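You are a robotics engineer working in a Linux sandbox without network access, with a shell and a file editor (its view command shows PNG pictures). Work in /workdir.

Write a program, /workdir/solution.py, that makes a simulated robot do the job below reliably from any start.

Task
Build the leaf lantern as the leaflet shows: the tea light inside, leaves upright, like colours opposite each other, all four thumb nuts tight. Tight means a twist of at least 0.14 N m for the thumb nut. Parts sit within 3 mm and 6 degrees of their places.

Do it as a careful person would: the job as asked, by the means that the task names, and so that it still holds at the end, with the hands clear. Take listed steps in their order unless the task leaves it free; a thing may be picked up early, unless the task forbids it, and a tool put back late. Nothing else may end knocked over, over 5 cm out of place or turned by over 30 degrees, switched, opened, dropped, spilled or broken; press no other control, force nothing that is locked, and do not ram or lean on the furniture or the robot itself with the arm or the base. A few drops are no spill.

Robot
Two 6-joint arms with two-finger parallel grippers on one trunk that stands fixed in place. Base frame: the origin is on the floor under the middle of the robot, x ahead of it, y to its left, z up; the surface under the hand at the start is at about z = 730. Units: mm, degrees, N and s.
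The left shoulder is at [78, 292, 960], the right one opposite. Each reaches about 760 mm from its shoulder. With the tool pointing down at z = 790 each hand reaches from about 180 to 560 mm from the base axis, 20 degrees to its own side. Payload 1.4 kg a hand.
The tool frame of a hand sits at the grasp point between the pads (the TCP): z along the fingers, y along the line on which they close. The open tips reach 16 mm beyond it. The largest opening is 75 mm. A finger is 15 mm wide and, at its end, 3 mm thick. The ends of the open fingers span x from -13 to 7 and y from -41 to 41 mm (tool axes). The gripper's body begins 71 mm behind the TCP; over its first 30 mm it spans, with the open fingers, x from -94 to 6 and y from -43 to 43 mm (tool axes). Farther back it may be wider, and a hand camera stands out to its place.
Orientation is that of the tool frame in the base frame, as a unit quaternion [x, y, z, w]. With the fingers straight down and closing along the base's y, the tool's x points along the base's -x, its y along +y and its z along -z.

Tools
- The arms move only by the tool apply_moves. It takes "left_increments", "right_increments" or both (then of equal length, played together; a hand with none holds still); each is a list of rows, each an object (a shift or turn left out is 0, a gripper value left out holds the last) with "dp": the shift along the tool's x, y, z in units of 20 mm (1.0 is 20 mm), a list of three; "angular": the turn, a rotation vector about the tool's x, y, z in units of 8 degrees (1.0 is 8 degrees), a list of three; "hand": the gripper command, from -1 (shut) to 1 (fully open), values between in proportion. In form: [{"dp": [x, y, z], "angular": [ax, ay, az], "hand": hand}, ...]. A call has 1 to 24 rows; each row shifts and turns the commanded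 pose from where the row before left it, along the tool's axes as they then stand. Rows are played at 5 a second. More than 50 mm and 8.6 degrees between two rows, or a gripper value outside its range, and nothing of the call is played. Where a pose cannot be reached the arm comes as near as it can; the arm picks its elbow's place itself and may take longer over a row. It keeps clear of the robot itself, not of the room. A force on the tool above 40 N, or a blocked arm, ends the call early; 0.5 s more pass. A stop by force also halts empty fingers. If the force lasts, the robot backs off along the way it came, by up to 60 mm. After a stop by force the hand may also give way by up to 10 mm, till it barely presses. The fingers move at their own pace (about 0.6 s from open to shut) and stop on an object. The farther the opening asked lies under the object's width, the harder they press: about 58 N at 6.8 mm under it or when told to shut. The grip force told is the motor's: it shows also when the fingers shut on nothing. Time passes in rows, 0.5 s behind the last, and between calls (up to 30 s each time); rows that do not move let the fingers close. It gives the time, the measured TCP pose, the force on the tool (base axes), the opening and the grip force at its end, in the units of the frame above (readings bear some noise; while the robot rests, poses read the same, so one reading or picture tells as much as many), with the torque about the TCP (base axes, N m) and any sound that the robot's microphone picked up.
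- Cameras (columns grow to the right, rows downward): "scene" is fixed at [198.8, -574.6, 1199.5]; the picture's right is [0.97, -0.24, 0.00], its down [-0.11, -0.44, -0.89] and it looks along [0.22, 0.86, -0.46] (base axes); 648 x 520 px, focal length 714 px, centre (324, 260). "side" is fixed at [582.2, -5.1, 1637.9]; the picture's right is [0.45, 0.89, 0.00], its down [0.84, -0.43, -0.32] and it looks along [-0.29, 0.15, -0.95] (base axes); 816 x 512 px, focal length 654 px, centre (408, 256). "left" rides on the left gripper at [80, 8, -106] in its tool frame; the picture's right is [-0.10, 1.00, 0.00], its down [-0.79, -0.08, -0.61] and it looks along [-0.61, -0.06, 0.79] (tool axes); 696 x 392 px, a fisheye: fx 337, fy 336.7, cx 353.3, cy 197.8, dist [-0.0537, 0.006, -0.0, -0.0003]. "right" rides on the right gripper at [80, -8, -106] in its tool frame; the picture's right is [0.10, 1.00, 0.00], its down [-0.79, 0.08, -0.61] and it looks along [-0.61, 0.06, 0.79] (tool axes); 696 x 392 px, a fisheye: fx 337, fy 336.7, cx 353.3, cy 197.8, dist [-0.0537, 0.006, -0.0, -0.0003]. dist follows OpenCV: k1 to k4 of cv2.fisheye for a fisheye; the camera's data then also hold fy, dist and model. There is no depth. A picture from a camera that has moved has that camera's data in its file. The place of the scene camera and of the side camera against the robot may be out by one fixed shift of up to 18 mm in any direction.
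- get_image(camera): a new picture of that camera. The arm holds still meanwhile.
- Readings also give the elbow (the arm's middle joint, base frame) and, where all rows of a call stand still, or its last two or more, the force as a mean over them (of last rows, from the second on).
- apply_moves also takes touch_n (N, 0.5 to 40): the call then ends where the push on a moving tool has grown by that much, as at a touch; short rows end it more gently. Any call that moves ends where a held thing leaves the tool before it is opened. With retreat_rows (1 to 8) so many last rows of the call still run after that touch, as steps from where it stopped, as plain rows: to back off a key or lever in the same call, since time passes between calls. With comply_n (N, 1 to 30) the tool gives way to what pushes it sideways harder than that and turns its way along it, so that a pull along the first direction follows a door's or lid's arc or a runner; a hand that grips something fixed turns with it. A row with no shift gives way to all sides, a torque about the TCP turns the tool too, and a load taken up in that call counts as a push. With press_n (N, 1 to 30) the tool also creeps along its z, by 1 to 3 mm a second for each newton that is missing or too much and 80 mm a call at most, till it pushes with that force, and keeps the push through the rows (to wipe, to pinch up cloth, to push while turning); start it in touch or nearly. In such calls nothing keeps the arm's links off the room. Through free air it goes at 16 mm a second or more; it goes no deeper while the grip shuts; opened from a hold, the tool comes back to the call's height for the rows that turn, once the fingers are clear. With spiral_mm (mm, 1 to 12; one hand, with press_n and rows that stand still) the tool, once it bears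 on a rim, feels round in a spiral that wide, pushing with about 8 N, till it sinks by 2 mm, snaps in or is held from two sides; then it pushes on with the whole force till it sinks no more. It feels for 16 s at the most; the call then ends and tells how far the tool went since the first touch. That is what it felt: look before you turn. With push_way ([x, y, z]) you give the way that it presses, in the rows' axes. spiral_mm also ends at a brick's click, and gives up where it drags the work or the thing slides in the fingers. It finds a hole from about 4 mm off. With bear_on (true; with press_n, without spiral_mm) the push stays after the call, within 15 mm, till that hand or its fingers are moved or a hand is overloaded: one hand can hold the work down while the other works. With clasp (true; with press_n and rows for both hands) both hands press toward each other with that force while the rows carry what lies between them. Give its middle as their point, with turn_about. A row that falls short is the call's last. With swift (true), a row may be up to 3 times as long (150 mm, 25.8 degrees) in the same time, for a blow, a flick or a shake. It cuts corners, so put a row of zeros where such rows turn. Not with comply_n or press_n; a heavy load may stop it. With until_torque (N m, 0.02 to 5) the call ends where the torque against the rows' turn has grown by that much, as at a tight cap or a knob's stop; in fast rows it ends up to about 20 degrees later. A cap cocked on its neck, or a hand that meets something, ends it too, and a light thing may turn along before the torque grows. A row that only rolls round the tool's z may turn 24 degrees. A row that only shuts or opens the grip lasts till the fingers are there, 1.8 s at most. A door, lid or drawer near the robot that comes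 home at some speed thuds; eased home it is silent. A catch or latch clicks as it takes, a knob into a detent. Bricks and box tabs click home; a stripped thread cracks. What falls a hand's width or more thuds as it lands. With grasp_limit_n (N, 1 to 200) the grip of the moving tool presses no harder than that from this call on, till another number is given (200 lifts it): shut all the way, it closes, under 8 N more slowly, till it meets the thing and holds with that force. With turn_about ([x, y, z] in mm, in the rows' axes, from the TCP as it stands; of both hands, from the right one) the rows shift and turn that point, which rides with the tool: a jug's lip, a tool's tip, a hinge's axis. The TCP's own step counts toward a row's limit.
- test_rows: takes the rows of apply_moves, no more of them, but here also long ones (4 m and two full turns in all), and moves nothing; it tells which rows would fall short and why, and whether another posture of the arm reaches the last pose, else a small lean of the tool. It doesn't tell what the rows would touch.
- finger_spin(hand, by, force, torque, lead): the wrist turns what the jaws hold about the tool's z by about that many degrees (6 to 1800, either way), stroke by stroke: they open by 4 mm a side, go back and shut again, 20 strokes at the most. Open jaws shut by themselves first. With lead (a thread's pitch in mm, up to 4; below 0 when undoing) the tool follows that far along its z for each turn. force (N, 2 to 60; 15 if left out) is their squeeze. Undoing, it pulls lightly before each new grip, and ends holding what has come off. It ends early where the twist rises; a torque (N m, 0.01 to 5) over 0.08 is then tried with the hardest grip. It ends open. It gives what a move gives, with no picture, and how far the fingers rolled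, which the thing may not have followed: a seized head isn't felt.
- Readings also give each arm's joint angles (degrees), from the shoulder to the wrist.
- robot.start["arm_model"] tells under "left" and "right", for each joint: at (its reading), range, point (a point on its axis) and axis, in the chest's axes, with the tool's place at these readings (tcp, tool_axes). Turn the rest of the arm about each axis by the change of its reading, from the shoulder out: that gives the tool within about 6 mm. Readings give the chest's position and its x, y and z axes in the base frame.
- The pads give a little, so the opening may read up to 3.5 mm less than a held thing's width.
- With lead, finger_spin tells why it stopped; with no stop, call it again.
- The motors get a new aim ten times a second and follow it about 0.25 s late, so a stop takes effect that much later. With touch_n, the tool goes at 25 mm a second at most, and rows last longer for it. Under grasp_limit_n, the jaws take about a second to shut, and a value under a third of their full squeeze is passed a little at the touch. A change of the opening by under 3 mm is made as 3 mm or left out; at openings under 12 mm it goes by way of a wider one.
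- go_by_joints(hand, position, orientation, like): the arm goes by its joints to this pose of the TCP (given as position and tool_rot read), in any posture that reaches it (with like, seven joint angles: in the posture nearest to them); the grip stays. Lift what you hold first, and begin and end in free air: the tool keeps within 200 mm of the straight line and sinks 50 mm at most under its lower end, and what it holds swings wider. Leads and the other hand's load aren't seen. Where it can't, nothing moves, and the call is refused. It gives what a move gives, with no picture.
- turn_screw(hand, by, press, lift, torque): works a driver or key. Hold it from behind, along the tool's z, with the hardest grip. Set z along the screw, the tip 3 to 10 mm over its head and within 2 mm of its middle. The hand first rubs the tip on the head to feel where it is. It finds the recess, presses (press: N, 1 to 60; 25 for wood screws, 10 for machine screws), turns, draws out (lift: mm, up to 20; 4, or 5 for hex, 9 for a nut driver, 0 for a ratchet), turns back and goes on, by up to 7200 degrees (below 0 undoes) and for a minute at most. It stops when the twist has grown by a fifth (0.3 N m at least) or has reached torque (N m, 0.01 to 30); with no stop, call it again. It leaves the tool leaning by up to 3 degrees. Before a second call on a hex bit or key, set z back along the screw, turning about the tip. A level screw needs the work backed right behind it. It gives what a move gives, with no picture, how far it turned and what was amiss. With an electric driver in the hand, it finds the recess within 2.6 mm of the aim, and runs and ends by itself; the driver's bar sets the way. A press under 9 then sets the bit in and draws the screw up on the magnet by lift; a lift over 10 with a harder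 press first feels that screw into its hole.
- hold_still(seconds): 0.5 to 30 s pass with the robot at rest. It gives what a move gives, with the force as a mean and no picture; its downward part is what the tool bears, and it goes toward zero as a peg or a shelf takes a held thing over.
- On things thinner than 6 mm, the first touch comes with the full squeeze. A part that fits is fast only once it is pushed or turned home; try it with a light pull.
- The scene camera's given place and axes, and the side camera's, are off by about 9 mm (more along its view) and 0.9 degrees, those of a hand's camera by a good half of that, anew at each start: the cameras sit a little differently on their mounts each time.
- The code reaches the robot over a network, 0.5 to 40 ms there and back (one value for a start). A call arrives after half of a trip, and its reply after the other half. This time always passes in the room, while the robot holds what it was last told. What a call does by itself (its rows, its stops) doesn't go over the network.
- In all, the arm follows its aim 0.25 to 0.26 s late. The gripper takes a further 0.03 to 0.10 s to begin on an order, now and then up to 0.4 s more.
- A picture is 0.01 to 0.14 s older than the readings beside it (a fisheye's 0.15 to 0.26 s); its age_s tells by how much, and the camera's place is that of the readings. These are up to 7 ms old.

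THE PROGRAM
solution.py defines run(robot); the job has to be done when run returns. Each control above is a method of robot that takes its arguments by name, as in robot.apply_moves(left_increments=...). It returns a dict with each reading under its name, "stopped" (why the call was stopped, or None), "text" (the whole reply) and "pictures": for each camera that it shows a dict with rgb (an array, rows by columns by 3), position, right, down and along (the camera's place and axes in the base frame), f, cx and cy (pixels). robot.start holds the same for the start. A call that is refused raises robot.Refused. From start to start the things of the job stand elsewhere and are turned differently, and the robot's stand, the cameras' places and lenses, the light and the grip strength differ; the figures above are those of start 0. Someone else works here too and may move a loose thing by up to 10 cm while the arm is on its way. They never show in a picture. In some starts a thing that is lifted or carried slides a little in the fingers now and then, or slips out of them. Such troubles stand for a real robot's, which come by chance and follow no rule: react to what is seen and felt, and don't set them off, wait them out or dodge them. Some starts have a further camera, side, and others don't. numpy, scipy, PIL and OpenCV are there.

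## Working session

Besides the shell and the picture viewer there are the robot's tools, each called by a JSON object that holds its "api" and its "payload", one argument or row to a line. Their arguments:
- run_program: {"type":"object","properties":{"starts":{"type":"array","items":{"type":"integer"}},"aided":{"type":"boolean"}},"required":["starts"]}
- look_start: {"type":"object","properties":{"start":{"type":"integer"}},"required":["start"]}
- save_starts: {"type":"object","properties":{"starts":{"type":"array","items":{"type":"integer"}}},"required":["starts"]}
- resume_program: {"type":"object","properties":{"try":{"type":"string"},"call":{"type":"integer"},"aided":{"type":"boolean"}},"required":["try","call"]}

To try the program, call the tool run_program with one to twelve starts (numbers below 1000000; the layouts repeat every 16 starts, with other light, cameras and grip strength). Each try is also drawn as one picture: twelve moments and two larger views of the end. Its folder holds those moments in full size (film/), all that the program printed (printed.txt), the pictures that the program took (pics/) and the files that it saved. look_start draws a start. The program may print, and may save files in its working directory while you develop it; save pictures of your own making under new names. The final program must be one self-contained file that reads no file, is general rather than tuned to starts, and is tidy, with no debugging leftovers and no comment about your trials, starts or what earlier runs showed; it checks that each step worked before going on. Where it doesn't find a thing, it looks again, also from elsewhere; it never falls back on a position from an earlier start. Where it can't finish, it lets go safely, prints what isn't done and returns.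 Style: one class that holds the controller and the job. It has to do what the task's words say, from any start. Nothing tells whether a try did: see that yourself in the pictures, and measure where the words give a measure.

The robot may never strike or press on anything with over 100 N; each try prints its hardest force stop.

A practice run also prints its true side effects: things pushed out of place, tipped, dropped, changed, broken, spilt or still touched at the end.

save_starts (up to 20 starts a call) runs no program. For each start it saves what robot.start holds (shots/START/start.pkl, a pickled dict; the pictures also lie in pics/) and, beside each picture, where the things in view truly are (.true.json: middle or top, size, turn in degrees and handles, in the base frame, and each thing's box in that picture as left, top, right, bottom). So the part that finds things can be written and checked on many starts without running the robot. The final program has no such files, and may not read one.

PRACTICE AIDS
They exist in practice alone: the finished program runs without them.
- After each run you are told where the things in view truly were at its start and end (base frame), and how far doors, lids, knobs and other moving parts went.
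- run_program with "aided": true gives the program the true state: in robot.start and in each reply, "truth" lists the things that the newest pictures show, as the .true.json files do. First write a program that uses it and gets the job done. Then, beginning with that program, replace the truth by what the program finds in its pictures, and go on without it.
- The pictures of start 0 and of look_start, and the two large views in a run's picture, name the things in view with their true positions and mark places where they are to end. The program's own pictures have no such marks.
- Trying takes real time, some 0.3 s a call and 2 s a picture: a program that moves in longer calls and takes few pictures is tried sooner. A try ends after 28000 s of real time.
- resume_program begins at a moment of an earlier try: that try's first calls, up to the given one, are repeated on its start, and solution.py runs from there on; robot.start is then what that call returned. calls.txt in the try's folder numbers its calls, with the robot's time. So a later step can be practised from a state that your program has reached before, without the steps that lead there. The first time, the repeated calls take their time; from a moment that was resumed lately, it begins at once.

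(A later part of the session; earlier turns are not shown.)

```bash
cd /workdir; wc src/*; cat src/a_geometry* src/b1_kit* src/b2_arm* src/c_class*
```

```text
  227  1152  8853 src/a_geometry.py
  192  1517 10448 src/b1_kit.py
   48   427  2996 src/b2_arm.py
  231  1490 12912 src/c_class.py
  234  1454 13150 src/d_vision.py
  150  1113  9277 src/e_find.py
   95   489  5176 src/f_survey.py
  163  1217 10057 src/g_plan.py
  195  1179 10993 src/h_handle.py
   80   538  4513 src/i_nuts.py
  109   447  4659 src/j_job.py
    4     3    51 src/z_run.py
 1728 11026 93085 total
"""Builds the leaf lantern with two arms, guided by the cameras on the hands.

All poses are 4 x 4 matrices in mm. The frame of the job is the robot's base frame with the
work board fixed in it; every look fits the outlines of the known parts to the pictures, which
gives the true pose of the hands and of the parts, whatever the arms' own readings say.
"""
from contextlib import suppress
from copy import copy
from functools import lru_cache
from types import SimpleNamespace

import cv2
import numpy as np
from scipy.linalg import block_diag
from scipy.spatial import ConvexHull, cKDTree
from scipy.spatial.transform import Rotation

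HANDS = ("left", "right")
OTHER = {"left": "right", "right": "left"}
SIDE = {"left": 1, "right": -1}
X, Y, Z = np.eye(3)


# ---------------------------------------------------------------------------- poses

def turn(vector):
    """Rotation matrix of a rotation vector in degrees."""
    return cv2.Rodrigues(np.radians(np.asarray(vector, float)))[0]


def turn_of(matrix):
    """Rotation vector, in degrees, of a rotation matrix or a pose."""
    return Rotation.from_matrix(matrix[:3, :3]).as_rotvec(degrees=True)


def pose(position=(0, 0, 0), rotation=np.eye(3)):
    result = np.eye(4)
    result[:3, :3], result[:3, 3] = rotation, position
    return result


def upright(position, yaw=0.0):
    return pose(position, turn(Z * yaw))


def pointing(position, yaw=0.0, tilt=0.0, roll=0.0):
    """Tool pose: fingers down, tilted toward the heading yaw and rolled about that heading."""
    return pose(position, turn(Z * yaw) @ turn(X * roll) @ turn(-Y * tilt) @ np.diag([-1.0, 1, -1]))


def inverse(frame):
    return pose(-frame[:3, :3].T @ frame[:3, 3], frame[:3, :3].T)


def place(frame, points):
    return np.asarray(points, float) @ frame[:3, :3].T + frame[:3, 3]


def shifted(frame, shift):
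    return pose(frame[:3, 3] + shift, frame[:3, :3])


def nudged(frame, twist):
    """The frame shifted and turned along its own axes."""
    return frame @ pose(twist[:3], turn(twist[3:]))


def twist_between(start, end):
    step = inverse(start) @ end
    return np.r_[step[:3, 3], turn_of(step)]


def between(start, end, share):
    return nudged(start, share * twist_between(start, end))


def carried_spread(frame, doubt):
    """Covariance of a pose whose doubt is given along and about the axes of a frame fixed in it."""
    rotation, lever = frame[:3, :3], np.cross(frame[:3, 3], np.radians(frame[:3, :3].T)).T
    effect = np.block([[rotation, lever], [np.zeros((3, 3)), rotation]])
    return effect @ np.diag(np.square(doubt)) @ effect.T


def yaw_of(frame):
    return np.degrees(np.arctan2(frame[1, 0], frame[0, 0]))


def lean_of(frame):
    return np.degrees(np.arccos(np.clip(frame[2, 2], -1, 1)))


def wrap(angle, period=360.0):
    return (angle + period / 2) % period - period / 2


def length(vectors):
    return np.linalg.norm(vectors, axis=-1)


def unit(vectors):
    return vectors / (length(vectors)[..., None] + 1e-12)


def circle(count):
    angles = (np.arange(count) + 0.5) * 2 * np.pi / count
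    return np.stack([np.cos(angles), np.sin(angles), 0 * angles], 1)


# ---------------------------------------------------------------------------- lenses

def project(lens, points):
    """Pixels of points given in a camera's frame."""
    x, y, z = np.moveaxis(points, -1, 0)
    if lens.get("model") != "fisheye":
        z = np.maximum(z, 1e-6)
        return np.stack([lens["f"] * x / z + lens["cx"], lens["f"] * y / z + lens["cy"]], -1)
    radius = np.hypot(x, y) + 1e-9
    angle = np.minimum(np.arctan2(radius, z), 1.6)
    scale = angle * np.polyval([*lens["dist"][::-1], 1], angle ** 2) / radius
    return np.stack([lens["f"] * scale * x + lens["cx"], lens["fy"] * scale * y + lens["cy"]], -1)


def camera_pose(picture):
    axes = np.array([picture["right"], picture["down"], picture["along"]]).T
    return pose(picture["position"], Rotation.from_matrix(axes).as_matrix())


# ---------------------------------------------------------------------------- shapes
# A shape is a list of pieces. An edge sample is a row of point, tangent and the normals of the
# two faces that meet there; a barrel is a round wall, whose outline depends on the viewpoint; a
# solid is a convex lump that hides what lies behind it.

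def edge(start, end, face, other_face, step=3.0):
    start, end = np.array(start, float), np.array(end, float)
    count = max(1, int(length(end - start) / step))
    points = start + (np.arange(count)[:, None] + 1) / (count + 1) * (end - start)
    return [("edge", np.hstack([points, np.tile(np.r_[unit(end - start), face, other_face], (count, 1))]))]


def rim(corners, height, facing=1, step=3.0):
    """Edges of a level polygon: anticlockwise round a lump, clockwise round a hollow."""
    pieces = []
    for a, b in zip(corners, np.roll(corners, -1, 0)):
        a, b = np.r_[a, height], np.r_[b, height]
        pieces += edge(a, b, unit(np.cross(b - a, Z)), facing * Z, step)
    return pieces


def rectangle(half_x, half_y, x=0.0, y=0.0):
    return np.array([[-1, -1], [1, -1], [1, 1], [-1, 1]]) * [half_x, half_y] + [x, y]


def uprights(corners, low, high, step=3.0):
    pieces = []
    for before, here, after in zip(np.roll(corners, 1, 0), corners, np.roll(corners, -1, 0)):
        faces = [unit(np.cross(np.r_[side, 0], Z)) for side in (here - before, after - here)]
        pieces += edge(np.r_[here, low], np.r_[here, high], *faces, step)
    return pieces


def solid(points):
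    points = np.array(points, float)
    planes = np.unique(ConvexHull(points).equations.round(6), axis=0)
    middle = (points.min(0) + points.max(0)) / 2
    return [("solid", SimpleNamespace(points=points, planes=planes, middle=middle, radius=length(points - middle).max()))]


def lump(corners, low, high):
    return solid([[*corner, z] for corner in corners for z in (low, high)])


def block(corners, low, high, step=3.0):
    return rim(corners, high, 1, step) + rim(corners, low, -1, step) + uprights(corners, low, high, step) + lump(corners, low, high)


def ring(radius, height, facing=1, outward=1, x=0.0, y=0.0, step=2.0):
    out = circle(max(8, int(2 * np.pi * radius / step)))
    return [("edge", np.hstack([radius * out + [x, y, height], np.cross(Z, out), outward * out, 0 * out + facing * Z]))]


def barrel(radius, low, high, x=0.0, y=0.0, step=3.0):
    count = max(2, int((high - low) / step))
    heights = low + (high - low) * (np.arange(count) + 1) / (count + 1)
    return [("barrel", np.array([[x, y, z, radius] for z in heights]))] + lump(radius * circle(12)[:, :2] + [x, y], low, high)


def drum(radius, low, high, step=2.0):
    return ring(radius, high, 1, step=step) + ring(radius, low, -1, step=step) + barrel(radius, low, high, step=step)


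def shape(pieces, dark=False):
    def of(kind):
        return [piece for name, piece in pieces if name == kind]
    return SimpleNamespace(edges=np.vstack(of("edge") + [np.zeros((0, 12))]), barrels=np.vstack(of("barrel") + [np.zeros((0, 4))]),
                           solids=of("solid"), dark=dark)


def outline(form, eye):
    """Points, tangents and outward directions (zero on a crease) of the edges that face the eye, and which are dark inside."""
    points, tangents, one, two = np.split(form.edges, 4, 1)
    sight = unit(eye - points)
    first, second = (sight * one).sum(1), (sight * two).sum(1)
    seen = np.maximum(first, second) > 0.03
    outward = (one + two) * (np.minimum(first, second) < 0)[:, None]
    axis, radius = form.barrels[:, :3], form.barrels[:, 3:]
    toward = (eye - axis) * [1, 1, 0]
    cosine = np.minimum(radius / (length(toward)[:, None] + 1e-9), 1)
    walls = [unit(toward) * cosine + side * np.cross(Z, unit(toward)) * np.sqrt(1 - cosine ** 2) for side in (1, -1)]
    return (np.vstack([points[seen], *(axis + radius * wall for wall in walls)]), np.vstack([tangents[seen], np.tile(Z, (2 * len(axis), 1))]),
            np.vstack([outward[seen], *walls]), np.repeat([form.dark, False], [seen.sum(), 2 * len(axis)]))


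def hidden(form, eye, points, margin):
    """Which points the shape, grown by the margin, hides from the eye (all in its own frame)."""
    result = np.zeros(len(points), bool)
    rays = points - eye
    squares = (rays ** 2).sum(1)
    for body in form.solids:
        share = np.clip(rays @ (body.middle - eye) / squares, 0, 1)
        near = np.nonzero(length(eye + share[:, None] * rays - body.middle) < body.radius + 2 * abs(margin))[0]
        if len(near):
            slope = rays[near] @ body.planes[:, :3].T
            slope[np.abs(slope) < 1e-9] = 1e-9
            crossing = (margin - body.planes @ np.r_[eye, 1]) / slope
            enter = np.where(slope < 0, crossing, 0).max(1)
            result[near] |= enter < np.minimum(np.where(slope > 0, crossing, 1).min(1), 1)
    return result


# ---------------------------------------------------------------------------- the kit
# Each part has its origin in the middle of its foot. The board's is in the middle of its top.

BOARD_TOP = 739.0                           # about; in the robot's frame
BOARD, TABLE = np.array([175.0, 360.0]), -9.0  # half the board's size, and the height of the table under it
MAT = np.array([55.0, 0.0, 1.0])            # middle of the mat's top on the board
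BASE_TOP, SEAT, ROD_TIP = 15.0, 11.0, 126.0  # heights on the base: its top, its hollows, the rods' tips
CORNERS = rectangle(50, 50)                 # the rods
POST_HEIGHT, PANE_HEIGHT, NUT_HEIGHT, DOME_PLUG = 100.0, 98.0, 14.1, 10.0
ROOF_PLATE, ROOF_HEIGHT, COLLAR = 5.7, 21.8, 26.0
ROOF_SEAT = SEAT + POST_HEIGHT
NUT_DOWN = ROOF_SEAT + ROOF_PLATE
NUT_LEAD_IN, NUT_GRIP, PITCH = 3.4, 4.0, 1.0  # how far a nut slips on unturned, how high the fingertips hold it, its thread
CELL = 1.5                                  # grid on which things are searched for
PAD = np.array([0.0, 0.0, 7.0])             # middle of the pads in the tool frame


def board_shape():
    return shape(rim(rectangle(95, 95, *MAT[:2]), MAT[2], step=4) + rim(rectangle(*BOARD), 0, step=12))


def room_shape():
    """The racks, and the leaflet that leans back behind the board."""
    pieces = lump(rectangle(18, 108, -50, 232.5), 0, 12)
    for y in (-265, -205):
        pieces += lump(rectangle(83, 6, 62.5, y), 0, 21)
    for step in range(12):
        pieces += lump(rectangle(80, 360, 280 + 13 * step), TABLE, 25 * step + 15)
    return shape(pieces)


def base_shape():
    pieces = block(rectangle(66, 66), 0, BASE_TOP)
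    for x, y in CORNERS:
        pieces += barrel(3, BASE_TOP, ROD_TIP - 10, x, y, step=4) + barrel(3, ROD_TIP - 10, ROD_TIP - 1, x, y, step=1.5)
    return shape(pieces, dark=True)


def post_shape():
    quarter = np.array([[-10, -10], [-2.2, -10], [-2.2, -6], [2.2, -6], [2.2, -10]])
    section = np.vstack([quarter @ turn(Z * angle)[:2, :2].T for angle in (0, 90, 180, 270)])
    square = rectangle(10, 10)
    return shape(rim(section, POST_HEIGHT, 1, 2) + rim(section, 0, -1, 2) + uprights(square, 0, POST_HEIGHT)
                 + lump(square, 0, POST_HEIGHT), dark=True)


def pane_shape():
    return shape(block(rectangle(43, 1.5), 0, PANE_HEIGHT), dark=True)


def roof_shape():
    pieces = block(rectangle(66, 66), 0, ROOF_PLATE) + barrel(COLLAR, ROOF_PLATE, ROOF_HEIGHT)
    pieces += ring(19.9, ROOF_HEIGHT, outward=-1) + ring(COLLAR, ROOF_HEIGHT)
    return shape(pieces, dark=True)


def nut_shape():
    return shape(drum(10.8, 4, NUT_HEIGHT, 1.5) + ring(3.3, NUT_HEIGHT, outward=-1, step=1) + lump(6 * circle(8)[:, :2], 0, 4))


def light_shape():
    return shape(drum(18.3, 0, 16) + lump(3.5 * circle(6)[:, :2], 16, 33))


def dome_shape():
    cap = np.vstack([29 * circle(16) + (DOME_PLUG + 1) * Z, 8 * circle(16) + 21.5 * Z])
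    return shape(ring(29, DOME_PLUG + 1) + ring(5.5, 36.7, step=1) + barrel(6, 22, 36, step=1.5) + solid(cap)
                 + lump(18 * circle(12)[:, :2], 0, DOME_PLUG))


def platform_shape():
    """The front of the robot, in its own frame, with the margin that the arms keep from it."""
    pieces = lump(rectangle(160, 410), BOARD_TOP, 868)
    for side in (-1, 1):
        pieces += lump(65 * circle(12)[:, :2] + [60, 300 * side], 868, 1030)
    return shape(pieces)


def gripper_shape(opening):
    """The outlines of the fingers as the hand's own camera sees them, and the bulk of the hand."""
    pieces = []
    for side in (-1, 1):
        def at(x, y, z):
            return np.array([x, side * (opening / 2 + y), z])
        tip, knuckle, root = at(7, 2.89, 16), at(7.1, 7.65, -11.7), at(7.05, 21.95, -46.1)
        pieces += edge(tip, knuckle, X, side * Y, 1.5) + edge(knuckle, root, X, side * Y, 1.5)
        pieces += edge(at(-19, 0.15, -1), at(-48, 2.05, -33), -side * Y, -X + Z, 1.5)
        pieces += edge(at(7, 1.3, 16), at(7, 2.5, 16), X, Z)
        pieces += solid([tip, knuckle, at(7, 0, 16), at(-8, 0, 16), at(-8, 3, 16), at(7, 0, -11.7), at(-29, 1, -11.7), at(-29, 6, -11.7)])
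        pieces += solid([knuckle, at(7, 0, -11.7), at(-29, 1, -11.7), at(-29, 6, -11.7), *(at(x, y, -51) for x in (-70, 7) for y in (3, 24))])
        pieces += solid([at(x, y, z) for x in (-94, 7) for y in (3, 25) for z in (-50, -71)])
    pieces += lump(rectangle(50, 44, -44), -101, -68) + lump(36 * circle(8)[:, :2] + [-44, 0], -260, -101)
    pieces += lump(rectangle(38, 12, 30), -132, -108)
    return shape(pieces, dark=True)


def skin(form, spacing=6.0):
    """Points that cover the solids of a shape."""
    points = []
    for body in form.solids:
        for a, b, c in body.points[ConvexHull(body.points).simplices]:
            count = int(max(length(b - a), length(c - a), length(c - b)) / spacing) + 1
            shares = np.array([(i, j) for i in range(count + 1) for j in range(count + 1 - i)]) / count
            points.append(a + shares @ [b - a, c - a])
    points = np.vstack(points)
    return points[np.unique((points / (0.6 * spacing)).round(), axis=0, return_index=True)[1]]


@lru_cache(maxsize=None)
def gripper_skin(opening):
    return skin(shape([("solid", body) for body in gripper_shape(opening).solids] + lump(rectangle(17, 24, 82), -126, -90)))


def grip(height, tilt, yaw=0.0, roll=0.0):
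    """Tool pose in a part's frame with the middle of the pads at that height."""
    return pointing(height * Z, yaw, tilt, roll) @ pose(-PAD)


def grip_above(height, tilt, yaw=0.0):
    """The same, with the lowest corner of the fingers at that height."""
    return grip(height + 9 * np.cos(np.radians(tilt)) + 7.5 * abs(np.sin(np.radians(tilt))), tilt, yaw)
< truncated lines 365-450 >
...turn(-Z * heading) @ tool[:3, :3]
    pitch = np.arctan2(-axes[2, 2], axes[0, 2])
    out = np.hypot(*wrist[:2]) - SHOULDER_OFFSET - WRIST_LINK * np.cos(pitch)
    up = wrist[2] + WRIST_LINK * np.sin(pitch)
    span = np.hypot(out, up)
    elbow = np.arccos(np.clip((span ** 2 - UPPER_ARM ** 2 - FOREARM ** 2) / (2 * UPPER_ARM * FOREARM), -1, 1))
    lift = np.arctan2(out, up) - np.arctan2(FOREARM * np.sin(elbow), UPPER_ARM + FOREARM * np.cos(elbow))
    back = -np.array([np.sin(pitch), 0, np.cos(pitch)]) @ axes
    lift, elbow, pitch, swing, roll = np.degrees([lift, elbow, pitch, np.arcsin(axes[1, 2]), np.arctan2(-back[1], back[0])])
    elbow += ELBOW_BEND
    angles = np.array([heading, lift, elbow, pitch + 90 - lift - elbow, 90 - swing, roll])
    return angles, min(UPPER_ARM + FOREARM - span, 4 * np.minimum(angles - JOINT_LOW, JOINT_HIGH - angles).min())


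def tool_of(hand, angles):
    """Tool pose in the robot's frame for these joint angles."""
    heading, lift, elbow, bend, swing, roll = angles
    slopes = np.radians([lift, lift + elbow - ELBOW_BEND, lift + elbow + bend])
    links = np.array([UPPER_ARM, FOREARM, WRIST_LINK])
    wrist = turn(Z * heading) @ [SHOULDER_OFFSET + links @ np.sin(slopes), 0, links @ np.cos(slopes)]
    axes = turn(Z * heading) @ turn(Y * (lift + elbow + bend)) @ turn(X * (swing - 90)) @ turn(Z * roll)
    return pose(SHOULDER * [1, SIDE[hand], 1] + wrist - axes @ WRIST, axes)


def arm_balls(hand, tool):
    """Centres and radii of balls that cover an arm, in the robot's frame."""
    heading, lift, elbow, bend = joints_of(hand, tool)[0][:4]
    slopes = np.radians([lift, lift + elbow - ELBOW_BEND, lift + elbow + bend])
    links = np.c_[np.sin(slopes), 0 * slopes, np.cos(slopes)] * np.c_[[UPPER_ARM, FOREARM, WRIST_LINK]]
    steps = np.cumsum(np.repeat(links / np.c_[[6, 6, 2]], [6, 6, 2], 0), 0) + SHOULDER_OFFSET * X
    centres = place(upright(SHOULDER * [1, SIDE[hand], 1], heading), steps)
    return np.vstack([np.c_[centres, np.full(len(centres), 55)], np.c_[place(tool, HAND_BALLS[:, :3]), HAND_BALLS[:, 3]]])


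# An arm is off by: fixed offsets of its joints, their play and sag at the present posture, the
# place of the robot against the board, and the place of the fingers on the wrist.
ARM_DOUBT = np.array([0.3, 0.5, 0.5, 2.5, 2.0, 3.0, 0.12, 0.04, 0.07, 0.13, 0.13, 0.1,
                      25, 25, 4, 0.5, 0.7, 4, 0.8, 0.8, 0.8, 0.2, 0.2, 0.2])
PLAY_RANGE = np.array([0.5, 25, 25, 25, 25, 25])     # joint travel over which the play is forgotten
LOOK_DOUBT = np.array([0.2, 0.2, 0.2, 0.04, 0.04, 0.04])
IN_GRIP = np.array([0.6, 0.3, 0.6, 0.4, 1.5, 0.6])   # how a thing can move between the pads
SEATED = np.array([0.4, 0.4, 0.4, 0.3, 0.3, 0.8])    # how a part can move in its seat
ON_ROD = np.array([0.1, 0.1, 0.4, 0.05, 0.05, 0.01])  # how a nut can move on its rod
FLAT = np.array([1.0, 1.0, 0.02, 0.01, 0.01, 1.0])   # how a thing that lies flat can move
TIPPED = np.array([1.0, 1.0, 0.3, 0.3, 0.3, 1.0])    # and one that lies across an edge
FULL_SQUEEZE = 200
SNUG, TIGHT = 0.14, 0.22                    # twists in N m, for the first and the second round over the nuts
TRIES = 8

# Poses of the left hand, as position, heading and tilt in the robot's frame; the right one mirrors them.
REST = ((290, 420, 970), 0, 0)
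VANTAGES = (((400, 280, 940), 0, 5), ((420, 100, 940), 0, 10), ((350, 30, 940), 5, 8), ((310, 150, 950), -10, 12),
            ((260, 150, 950), -90, -10), ((440, 180, 940), -75, 10), ((420, 360, 950), -80, 0),
            ((270, 330, 950), -90, -10), ((250, 20, 945), -80, 0), ((340, 110, 930), -35, 20), ((300, 150, 950), 70, 0), ((300, 330, 950), 0, -5))


def mirrored(hand, position, yaw, tilt):
    return pointing(np.multiply(position, [1, SIDE[hand], 1]), SIDE[hand] * yaw, tilt)


class LanternBuilder:
    """The controller of both arms, and the job."""

    class Trouble(Exception):
        """A step did not work."""

    def __init__(self, robot):
        self.robot, self.reply = robot, robot.start
        self.parts, self.arms, self.missing = {}, {}, {}
        self.site, self.red = pose(MAT), set()
        self.twists, self.barred = {name: [] for name in NUTS}, []
        for hand in HANDS:
            reading = self.reading(hand)
            self.arms[hand] = SimpleNamespace(
                aim=reading, angles=joints_of(hand, reading)[0], opening=None, offsets=np.zeros(6), play=np.zeros(6),
                stand=np.eye(4), tool=np.eye(4), spread=np.diag(ARM_DOUBT ** 2), mount=None, load=None, held_width=0.0, release=0.0,
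                watching=False)
            self.add(hand, None, reading)
        self.note(robot.start)

    # ------------------------------------------------------------------------ where the hands truly are

    def reading(self, hand):
        return pose(self.reply[hand + "_position"], Rotation.from_quat(self.reply[hand + "_tool_rot"]).as_matrix())

    def width(self, hand):
        return self.reply[hand + "_grip_width"]

    def true_pose(self, hand, reading, change=np.zeros(24)):
        """Where the tool is, over the board, when it reads like this."""
        arm = self.arms[hand]
        angles = joints_of(hand, reading)[0]
        bent = inverse(tool_of(hand, angles)) @ tool_of(hand, angles + arm.offsets + arm.play + change[:6] + change[6:12])
        return nudged(np.eye(4), change[12:18]) @ arm.stand @ reading @ bent @ nudged(arm.tool, change[18:])

    def reading_for(self, hand, goal, rounds=3):
        reading = inverse(self.arms[hand].stand) @ goal
        for _ in range(rounds):
            reading = reading @ inverse(self.true_pose(hand, reading)) @ goal
        return reading

    def sensitivity(self, hand):
        reading = self.reading(hand)
        here = self.true_pose(hand, reading)
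        return np.array([twist_between(here, self.true_pose(hand, reading, 0.01 * change)) for change in np.eye(24)]).T / 0.01

    def expected(self, hand):
        effect = self.sensitivity(hand)
        return self.true_pose(hand, self.reading(hand)), effect @ self.arms[hand].spread @ effect.T + np.diag(LOOK_DOUBT ** 2)

    def learn(self, hand, mean, spread):
        """Kalman update of the arm's errors with the pose that a look has given the hand."""
        arm, seen = self.arms[hand], self.parts[hand]
        gain = arm.spread @ self.sensitivity(hand).T @ np.linalg.inv(spread)
        change = gain @ twist_between(mean, seen.local)
        arm.spread = arm.spread - gain @ (spread - seen.spread) @ gain.T
        arm.offsets, arm.play = arm.offsets + change[:6], arm.play + change[6:12]
        arm.stand, arm.tool = nudged(np.eye(4), change[12:18]) @ arm.stand, nudged(arm.tool, change[18:])

    def note(self, reply):
        """Takes in the readings of a reply."""
        self.reply = reply
        for hand, arm in self.arms.items():
            angles = joints_of(hand, self.reading(hand))[0]
            kept = np.ones(24)
            kept[6:12] = np.exp(-np.maximum(np.abs(angles - arm.angles) - 0.05, 0) / PLAY_RANGE)
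            arm.angles, arm.play = angles, arm.play * kept[6:12]
            arm.spread = arm.spread * np.outer(kept, kept) + np.diag((1 - kept ** 2) * ARM_DOUBT ** 2)
            self.parts[hand].local = self.true_pose(hand, self.reading(hand))
            if arm.opening is None or abs(arm.opening - self.width(hand)) > 0.4:
                arm.opening = self.width(hand)
                self.parts[hand].form = gripper_shape(arm.opening)

    # ------------------------------------------------------------------------ moving

    def run_rows(self, hand, aims, opening=None, rest=1, pace=35.0, swing=8.0, **options):
        """Leads the commanded pose through these poses."""
        arm = self.arms[hand]
        steps, last = [], arm.aim
        for aim in aims:
            twist = twist_between(last, aim)
            count = int(max(length(twist[:3]) / pace, length(twist[3:]) / swing)) + 1
            steps += [between(last, aim, (k + 1) / count) for k in range(count)]
            last = aim
        steps += [last] * rest
        while steps:
            batch, steps = steps[:24], steps[24:]
            twists = [twist_between(a, b) for a, b in zip([arm.aim] + batch, batch)]
            rows = [{"dp": (twist[:3] / 20).round(6).tolist(), "angular": (twist[3:] / 8).round(6).tolist()} for twist in twists]
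            if opening is not None:
                rows[0]["hand"] = float(np.clip(opening / 37.5 - 1, -1, 1))
            self.note(self.robot.apply_moves(**{hand + "_increments": rows}, **options))
            cut_short = self.reply["stopped"] or any("out of reach" in key for key in self.reply)
            arm.aim = self.reading(hand) if cut_short else batch[-1]
            self.check_load(hand)
            if cut_short:
                self.bar(hand, self.true_pose(hand, last), f"did not get there: {self.reply['stopped'] or 'out of reach'}")

    def bar(self, hand, goal, reason):
        """Gives up on a pose; later plans keep away from it."""
        self.barred.append((hand, goal))
        raise self.Trouble(f"the {hand} hand {reason}")

    def check_load(self, hand):
        name = self.arms[hand].load
        if name and (self.width(hand) < self.arms[hand].held_width - 1.4 or "left the tool" in (self.reply["stopped"] or "")):
            self.arms[hand].load = None
            self.lose(name, "slipped out of the fingers")

    def go(self, hand, goal, **options):
        self.run_rows(hand, [self.reading_for(hand, goal)], **options)

    def set_opening(self, hand, opening, **options):
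        self.run_rows(hand, [], opening, **options)

    def correct(self, hand, goal, gain=1.0, **options):
        """A short move from where the hand truly is, which keeps the lead of the command over the tool."""
        here = self.where(hand)
        step = inverse(self.reading_for(hand, here)) @ self.reading_for(hand, between(here, goal, gain))
        self.run_rows(hand, [self.arms[hand].aim @ step], **options)

    # ------------------------------------------------------------------------ keeping clear

    def skyline(self, margin, without=(), floor=TABLE, extra=()):
        """Height of what stands around, grown sideways by the margin, as a function of points."""
        bodies = [np.c_[rectangle(*BOARD), np.zeros(4)], np.c_[rectangle(95, 95, *MAT[:2]), np.ones(4)], *extra]
        for name, part in self.parts.items():
            if not set(self.chain(name)) & {*HANDS, *without}:
                bodies += [place(self.where(name), body.points) for body in part.form.solids]
        heights, corner = np.full((901, 1301), TABLE, np.float32), np.array([500, 650])
        for points in sorted(bodies, key=lambda points: points[:, 2].max()):
            cv2.fillConvexPoly(heights, cv2.convexHull((16 * (points[:, :2] + corner)[:, ::-1]).astype(np.int32)), points[:, 2].max(), shift=4)
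        heights = np.maximum(cv2.dilate(heights, cv2.getStructuringElement(cv2.MORPH_ELLIPSE, (2 * margin + 1,) * 2)), floor)

        def height(points):
            cells = np.clip((points[..., :2] + corner + 0.5).astype(int), 0, [900, 1300])
            return heights[cells[..., 0], cells[..., 1]]
        return height

    def bulk(self, hand, opening):
        """Points all over the hand and its load, in the tool frame."""
        loads = [place(inverse(self.where(hand)) @ self.where(name), part.kind.skin)
                 for name, part in self.parts.items() if hand in list(self.chain(name))[1:]]
        return np.vstack([gripper_skin(round(opening)), *loads])

    @staticmethod
    def headroom(bulk, goals, skyline):
        return min((points[:, 2] - skyline(points)).min() for points in (place(goal, bulk) for goal in goals))

    def reach(self, hand, goals):
        """About how many mm the hardest of these poses lies within the arm's reach."""
        return min(joints_of(hand, self.reading_for(hand, goal, 1))[1] for goal in goals)

    def gap(self, hand, goals, others):
        """Distance between the arms, with this hand at any of the goals and the other one at any of the others."""
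        mine, theirs = (np.vstack([self.balls(arm, step) for step in steps]) for arm, steps in ((hand, goals), (OTHER[hand], others)))
        return (length(mine[:, None, :3] - theirs[:, :3]) - mine[:, 3:] - theirs[:, 3]).min()

    def balls(self, hand, goal):
        balls = arm_balls(hand, self.reading_for(hand, goal, 1))
        balls[:, :3] = place(self.arms[hand].stand, balls[:, :3])
        return np.vstack([balls, np.r_[place(goal, 25 * Z), 85]]) if self.arms[hand].load else balls

    def park(self, hand):
        rest = mirrored(hand, *REST)
        if length(twist_between(rest, self.arms[hand].aim)) > 20:
            self.travel(hand, self.true_pose(hand, rest), polite=False)

    def make_room(self, hand, goals):
        if self.gap(hand, goals, [self.where(OTHER[hand])]) < 28:
            self.park(OTHER[hand])

    def travel(self, hand, goal, opening=None, polite=True):
        """Takes the hand from one pose in free air to another, on an arc over whatever is in between."""
        aim, self.arms[hand].watching = self.reading_for(hand, goal), False
        start, end = joints_of(hand, self.arms[hand].aim)[0], joints_of(hand, aim)[0]
        bulk, tight, wide = self.bulk(hand, opening or self.width(hand)), self.skyline(1), self.skyline(10, floor=28)
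        shares = np.linspace(0, 1, 41)[1:, None]
        best = (np.inf, None)
        for rise, ramp, draw in [(0, 1, 0)] + [(rise, ramp, draw) for rise in (6, 12, 20, 30) for ramp in (0.4, 0.15) for draw in (0, 0.7)]:
            if rise >= best[0]:
                break
            arch = np.minimum(np.minimum(shares, 1 - shares) / ramp, 1)
            onward = shares if rise == 0 else np.clip((shares - 0.3 * ramp) / (1 - 0.6 * ramp), 0, 1)
            path = start + onward * (end - start) + arch * rise * np.array([0, -1, draw * 0.5, draw * 0.5, 0, 0])
            path = [tool_of(hand, angles) for angles in np.clip(path, JOINT_LOW, JOINT_HIGH)]
            points = np.array([place(self.true_pose(hand, step), bulk) for step in path])
            cost = rise + 2 * np.clip(12 - (points[..., 2] - wide(points)).min(1), 0, 25).sum()
            if cost < best[0] and (points[..., 2] > tight(points)).all():
                best = (cost, path)
        if best[1] is None:
            raise self.Trouble(f"there is no free way for the {hand} hand")
        if polite:
            self.make_room(hand, [self.true_pose(hand, step) for step in best[1][3::2]])
        aims, last = [], self.arms[hand].aim
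        for step, following in zip(best[1], best[1][1:]):
            twist = twist_between(last, following)
            if length(twist[:3]) > 30 or length(twist[3:]) > 7.5:
                aims.append(step)
                last = step
        self.run_rows(hand, aims + [aim], opening)
        if length(twist_between(aim, self.reading(hand))[:3]) > 7:
            self.arms[hand].aim = self.reading(hand)
```

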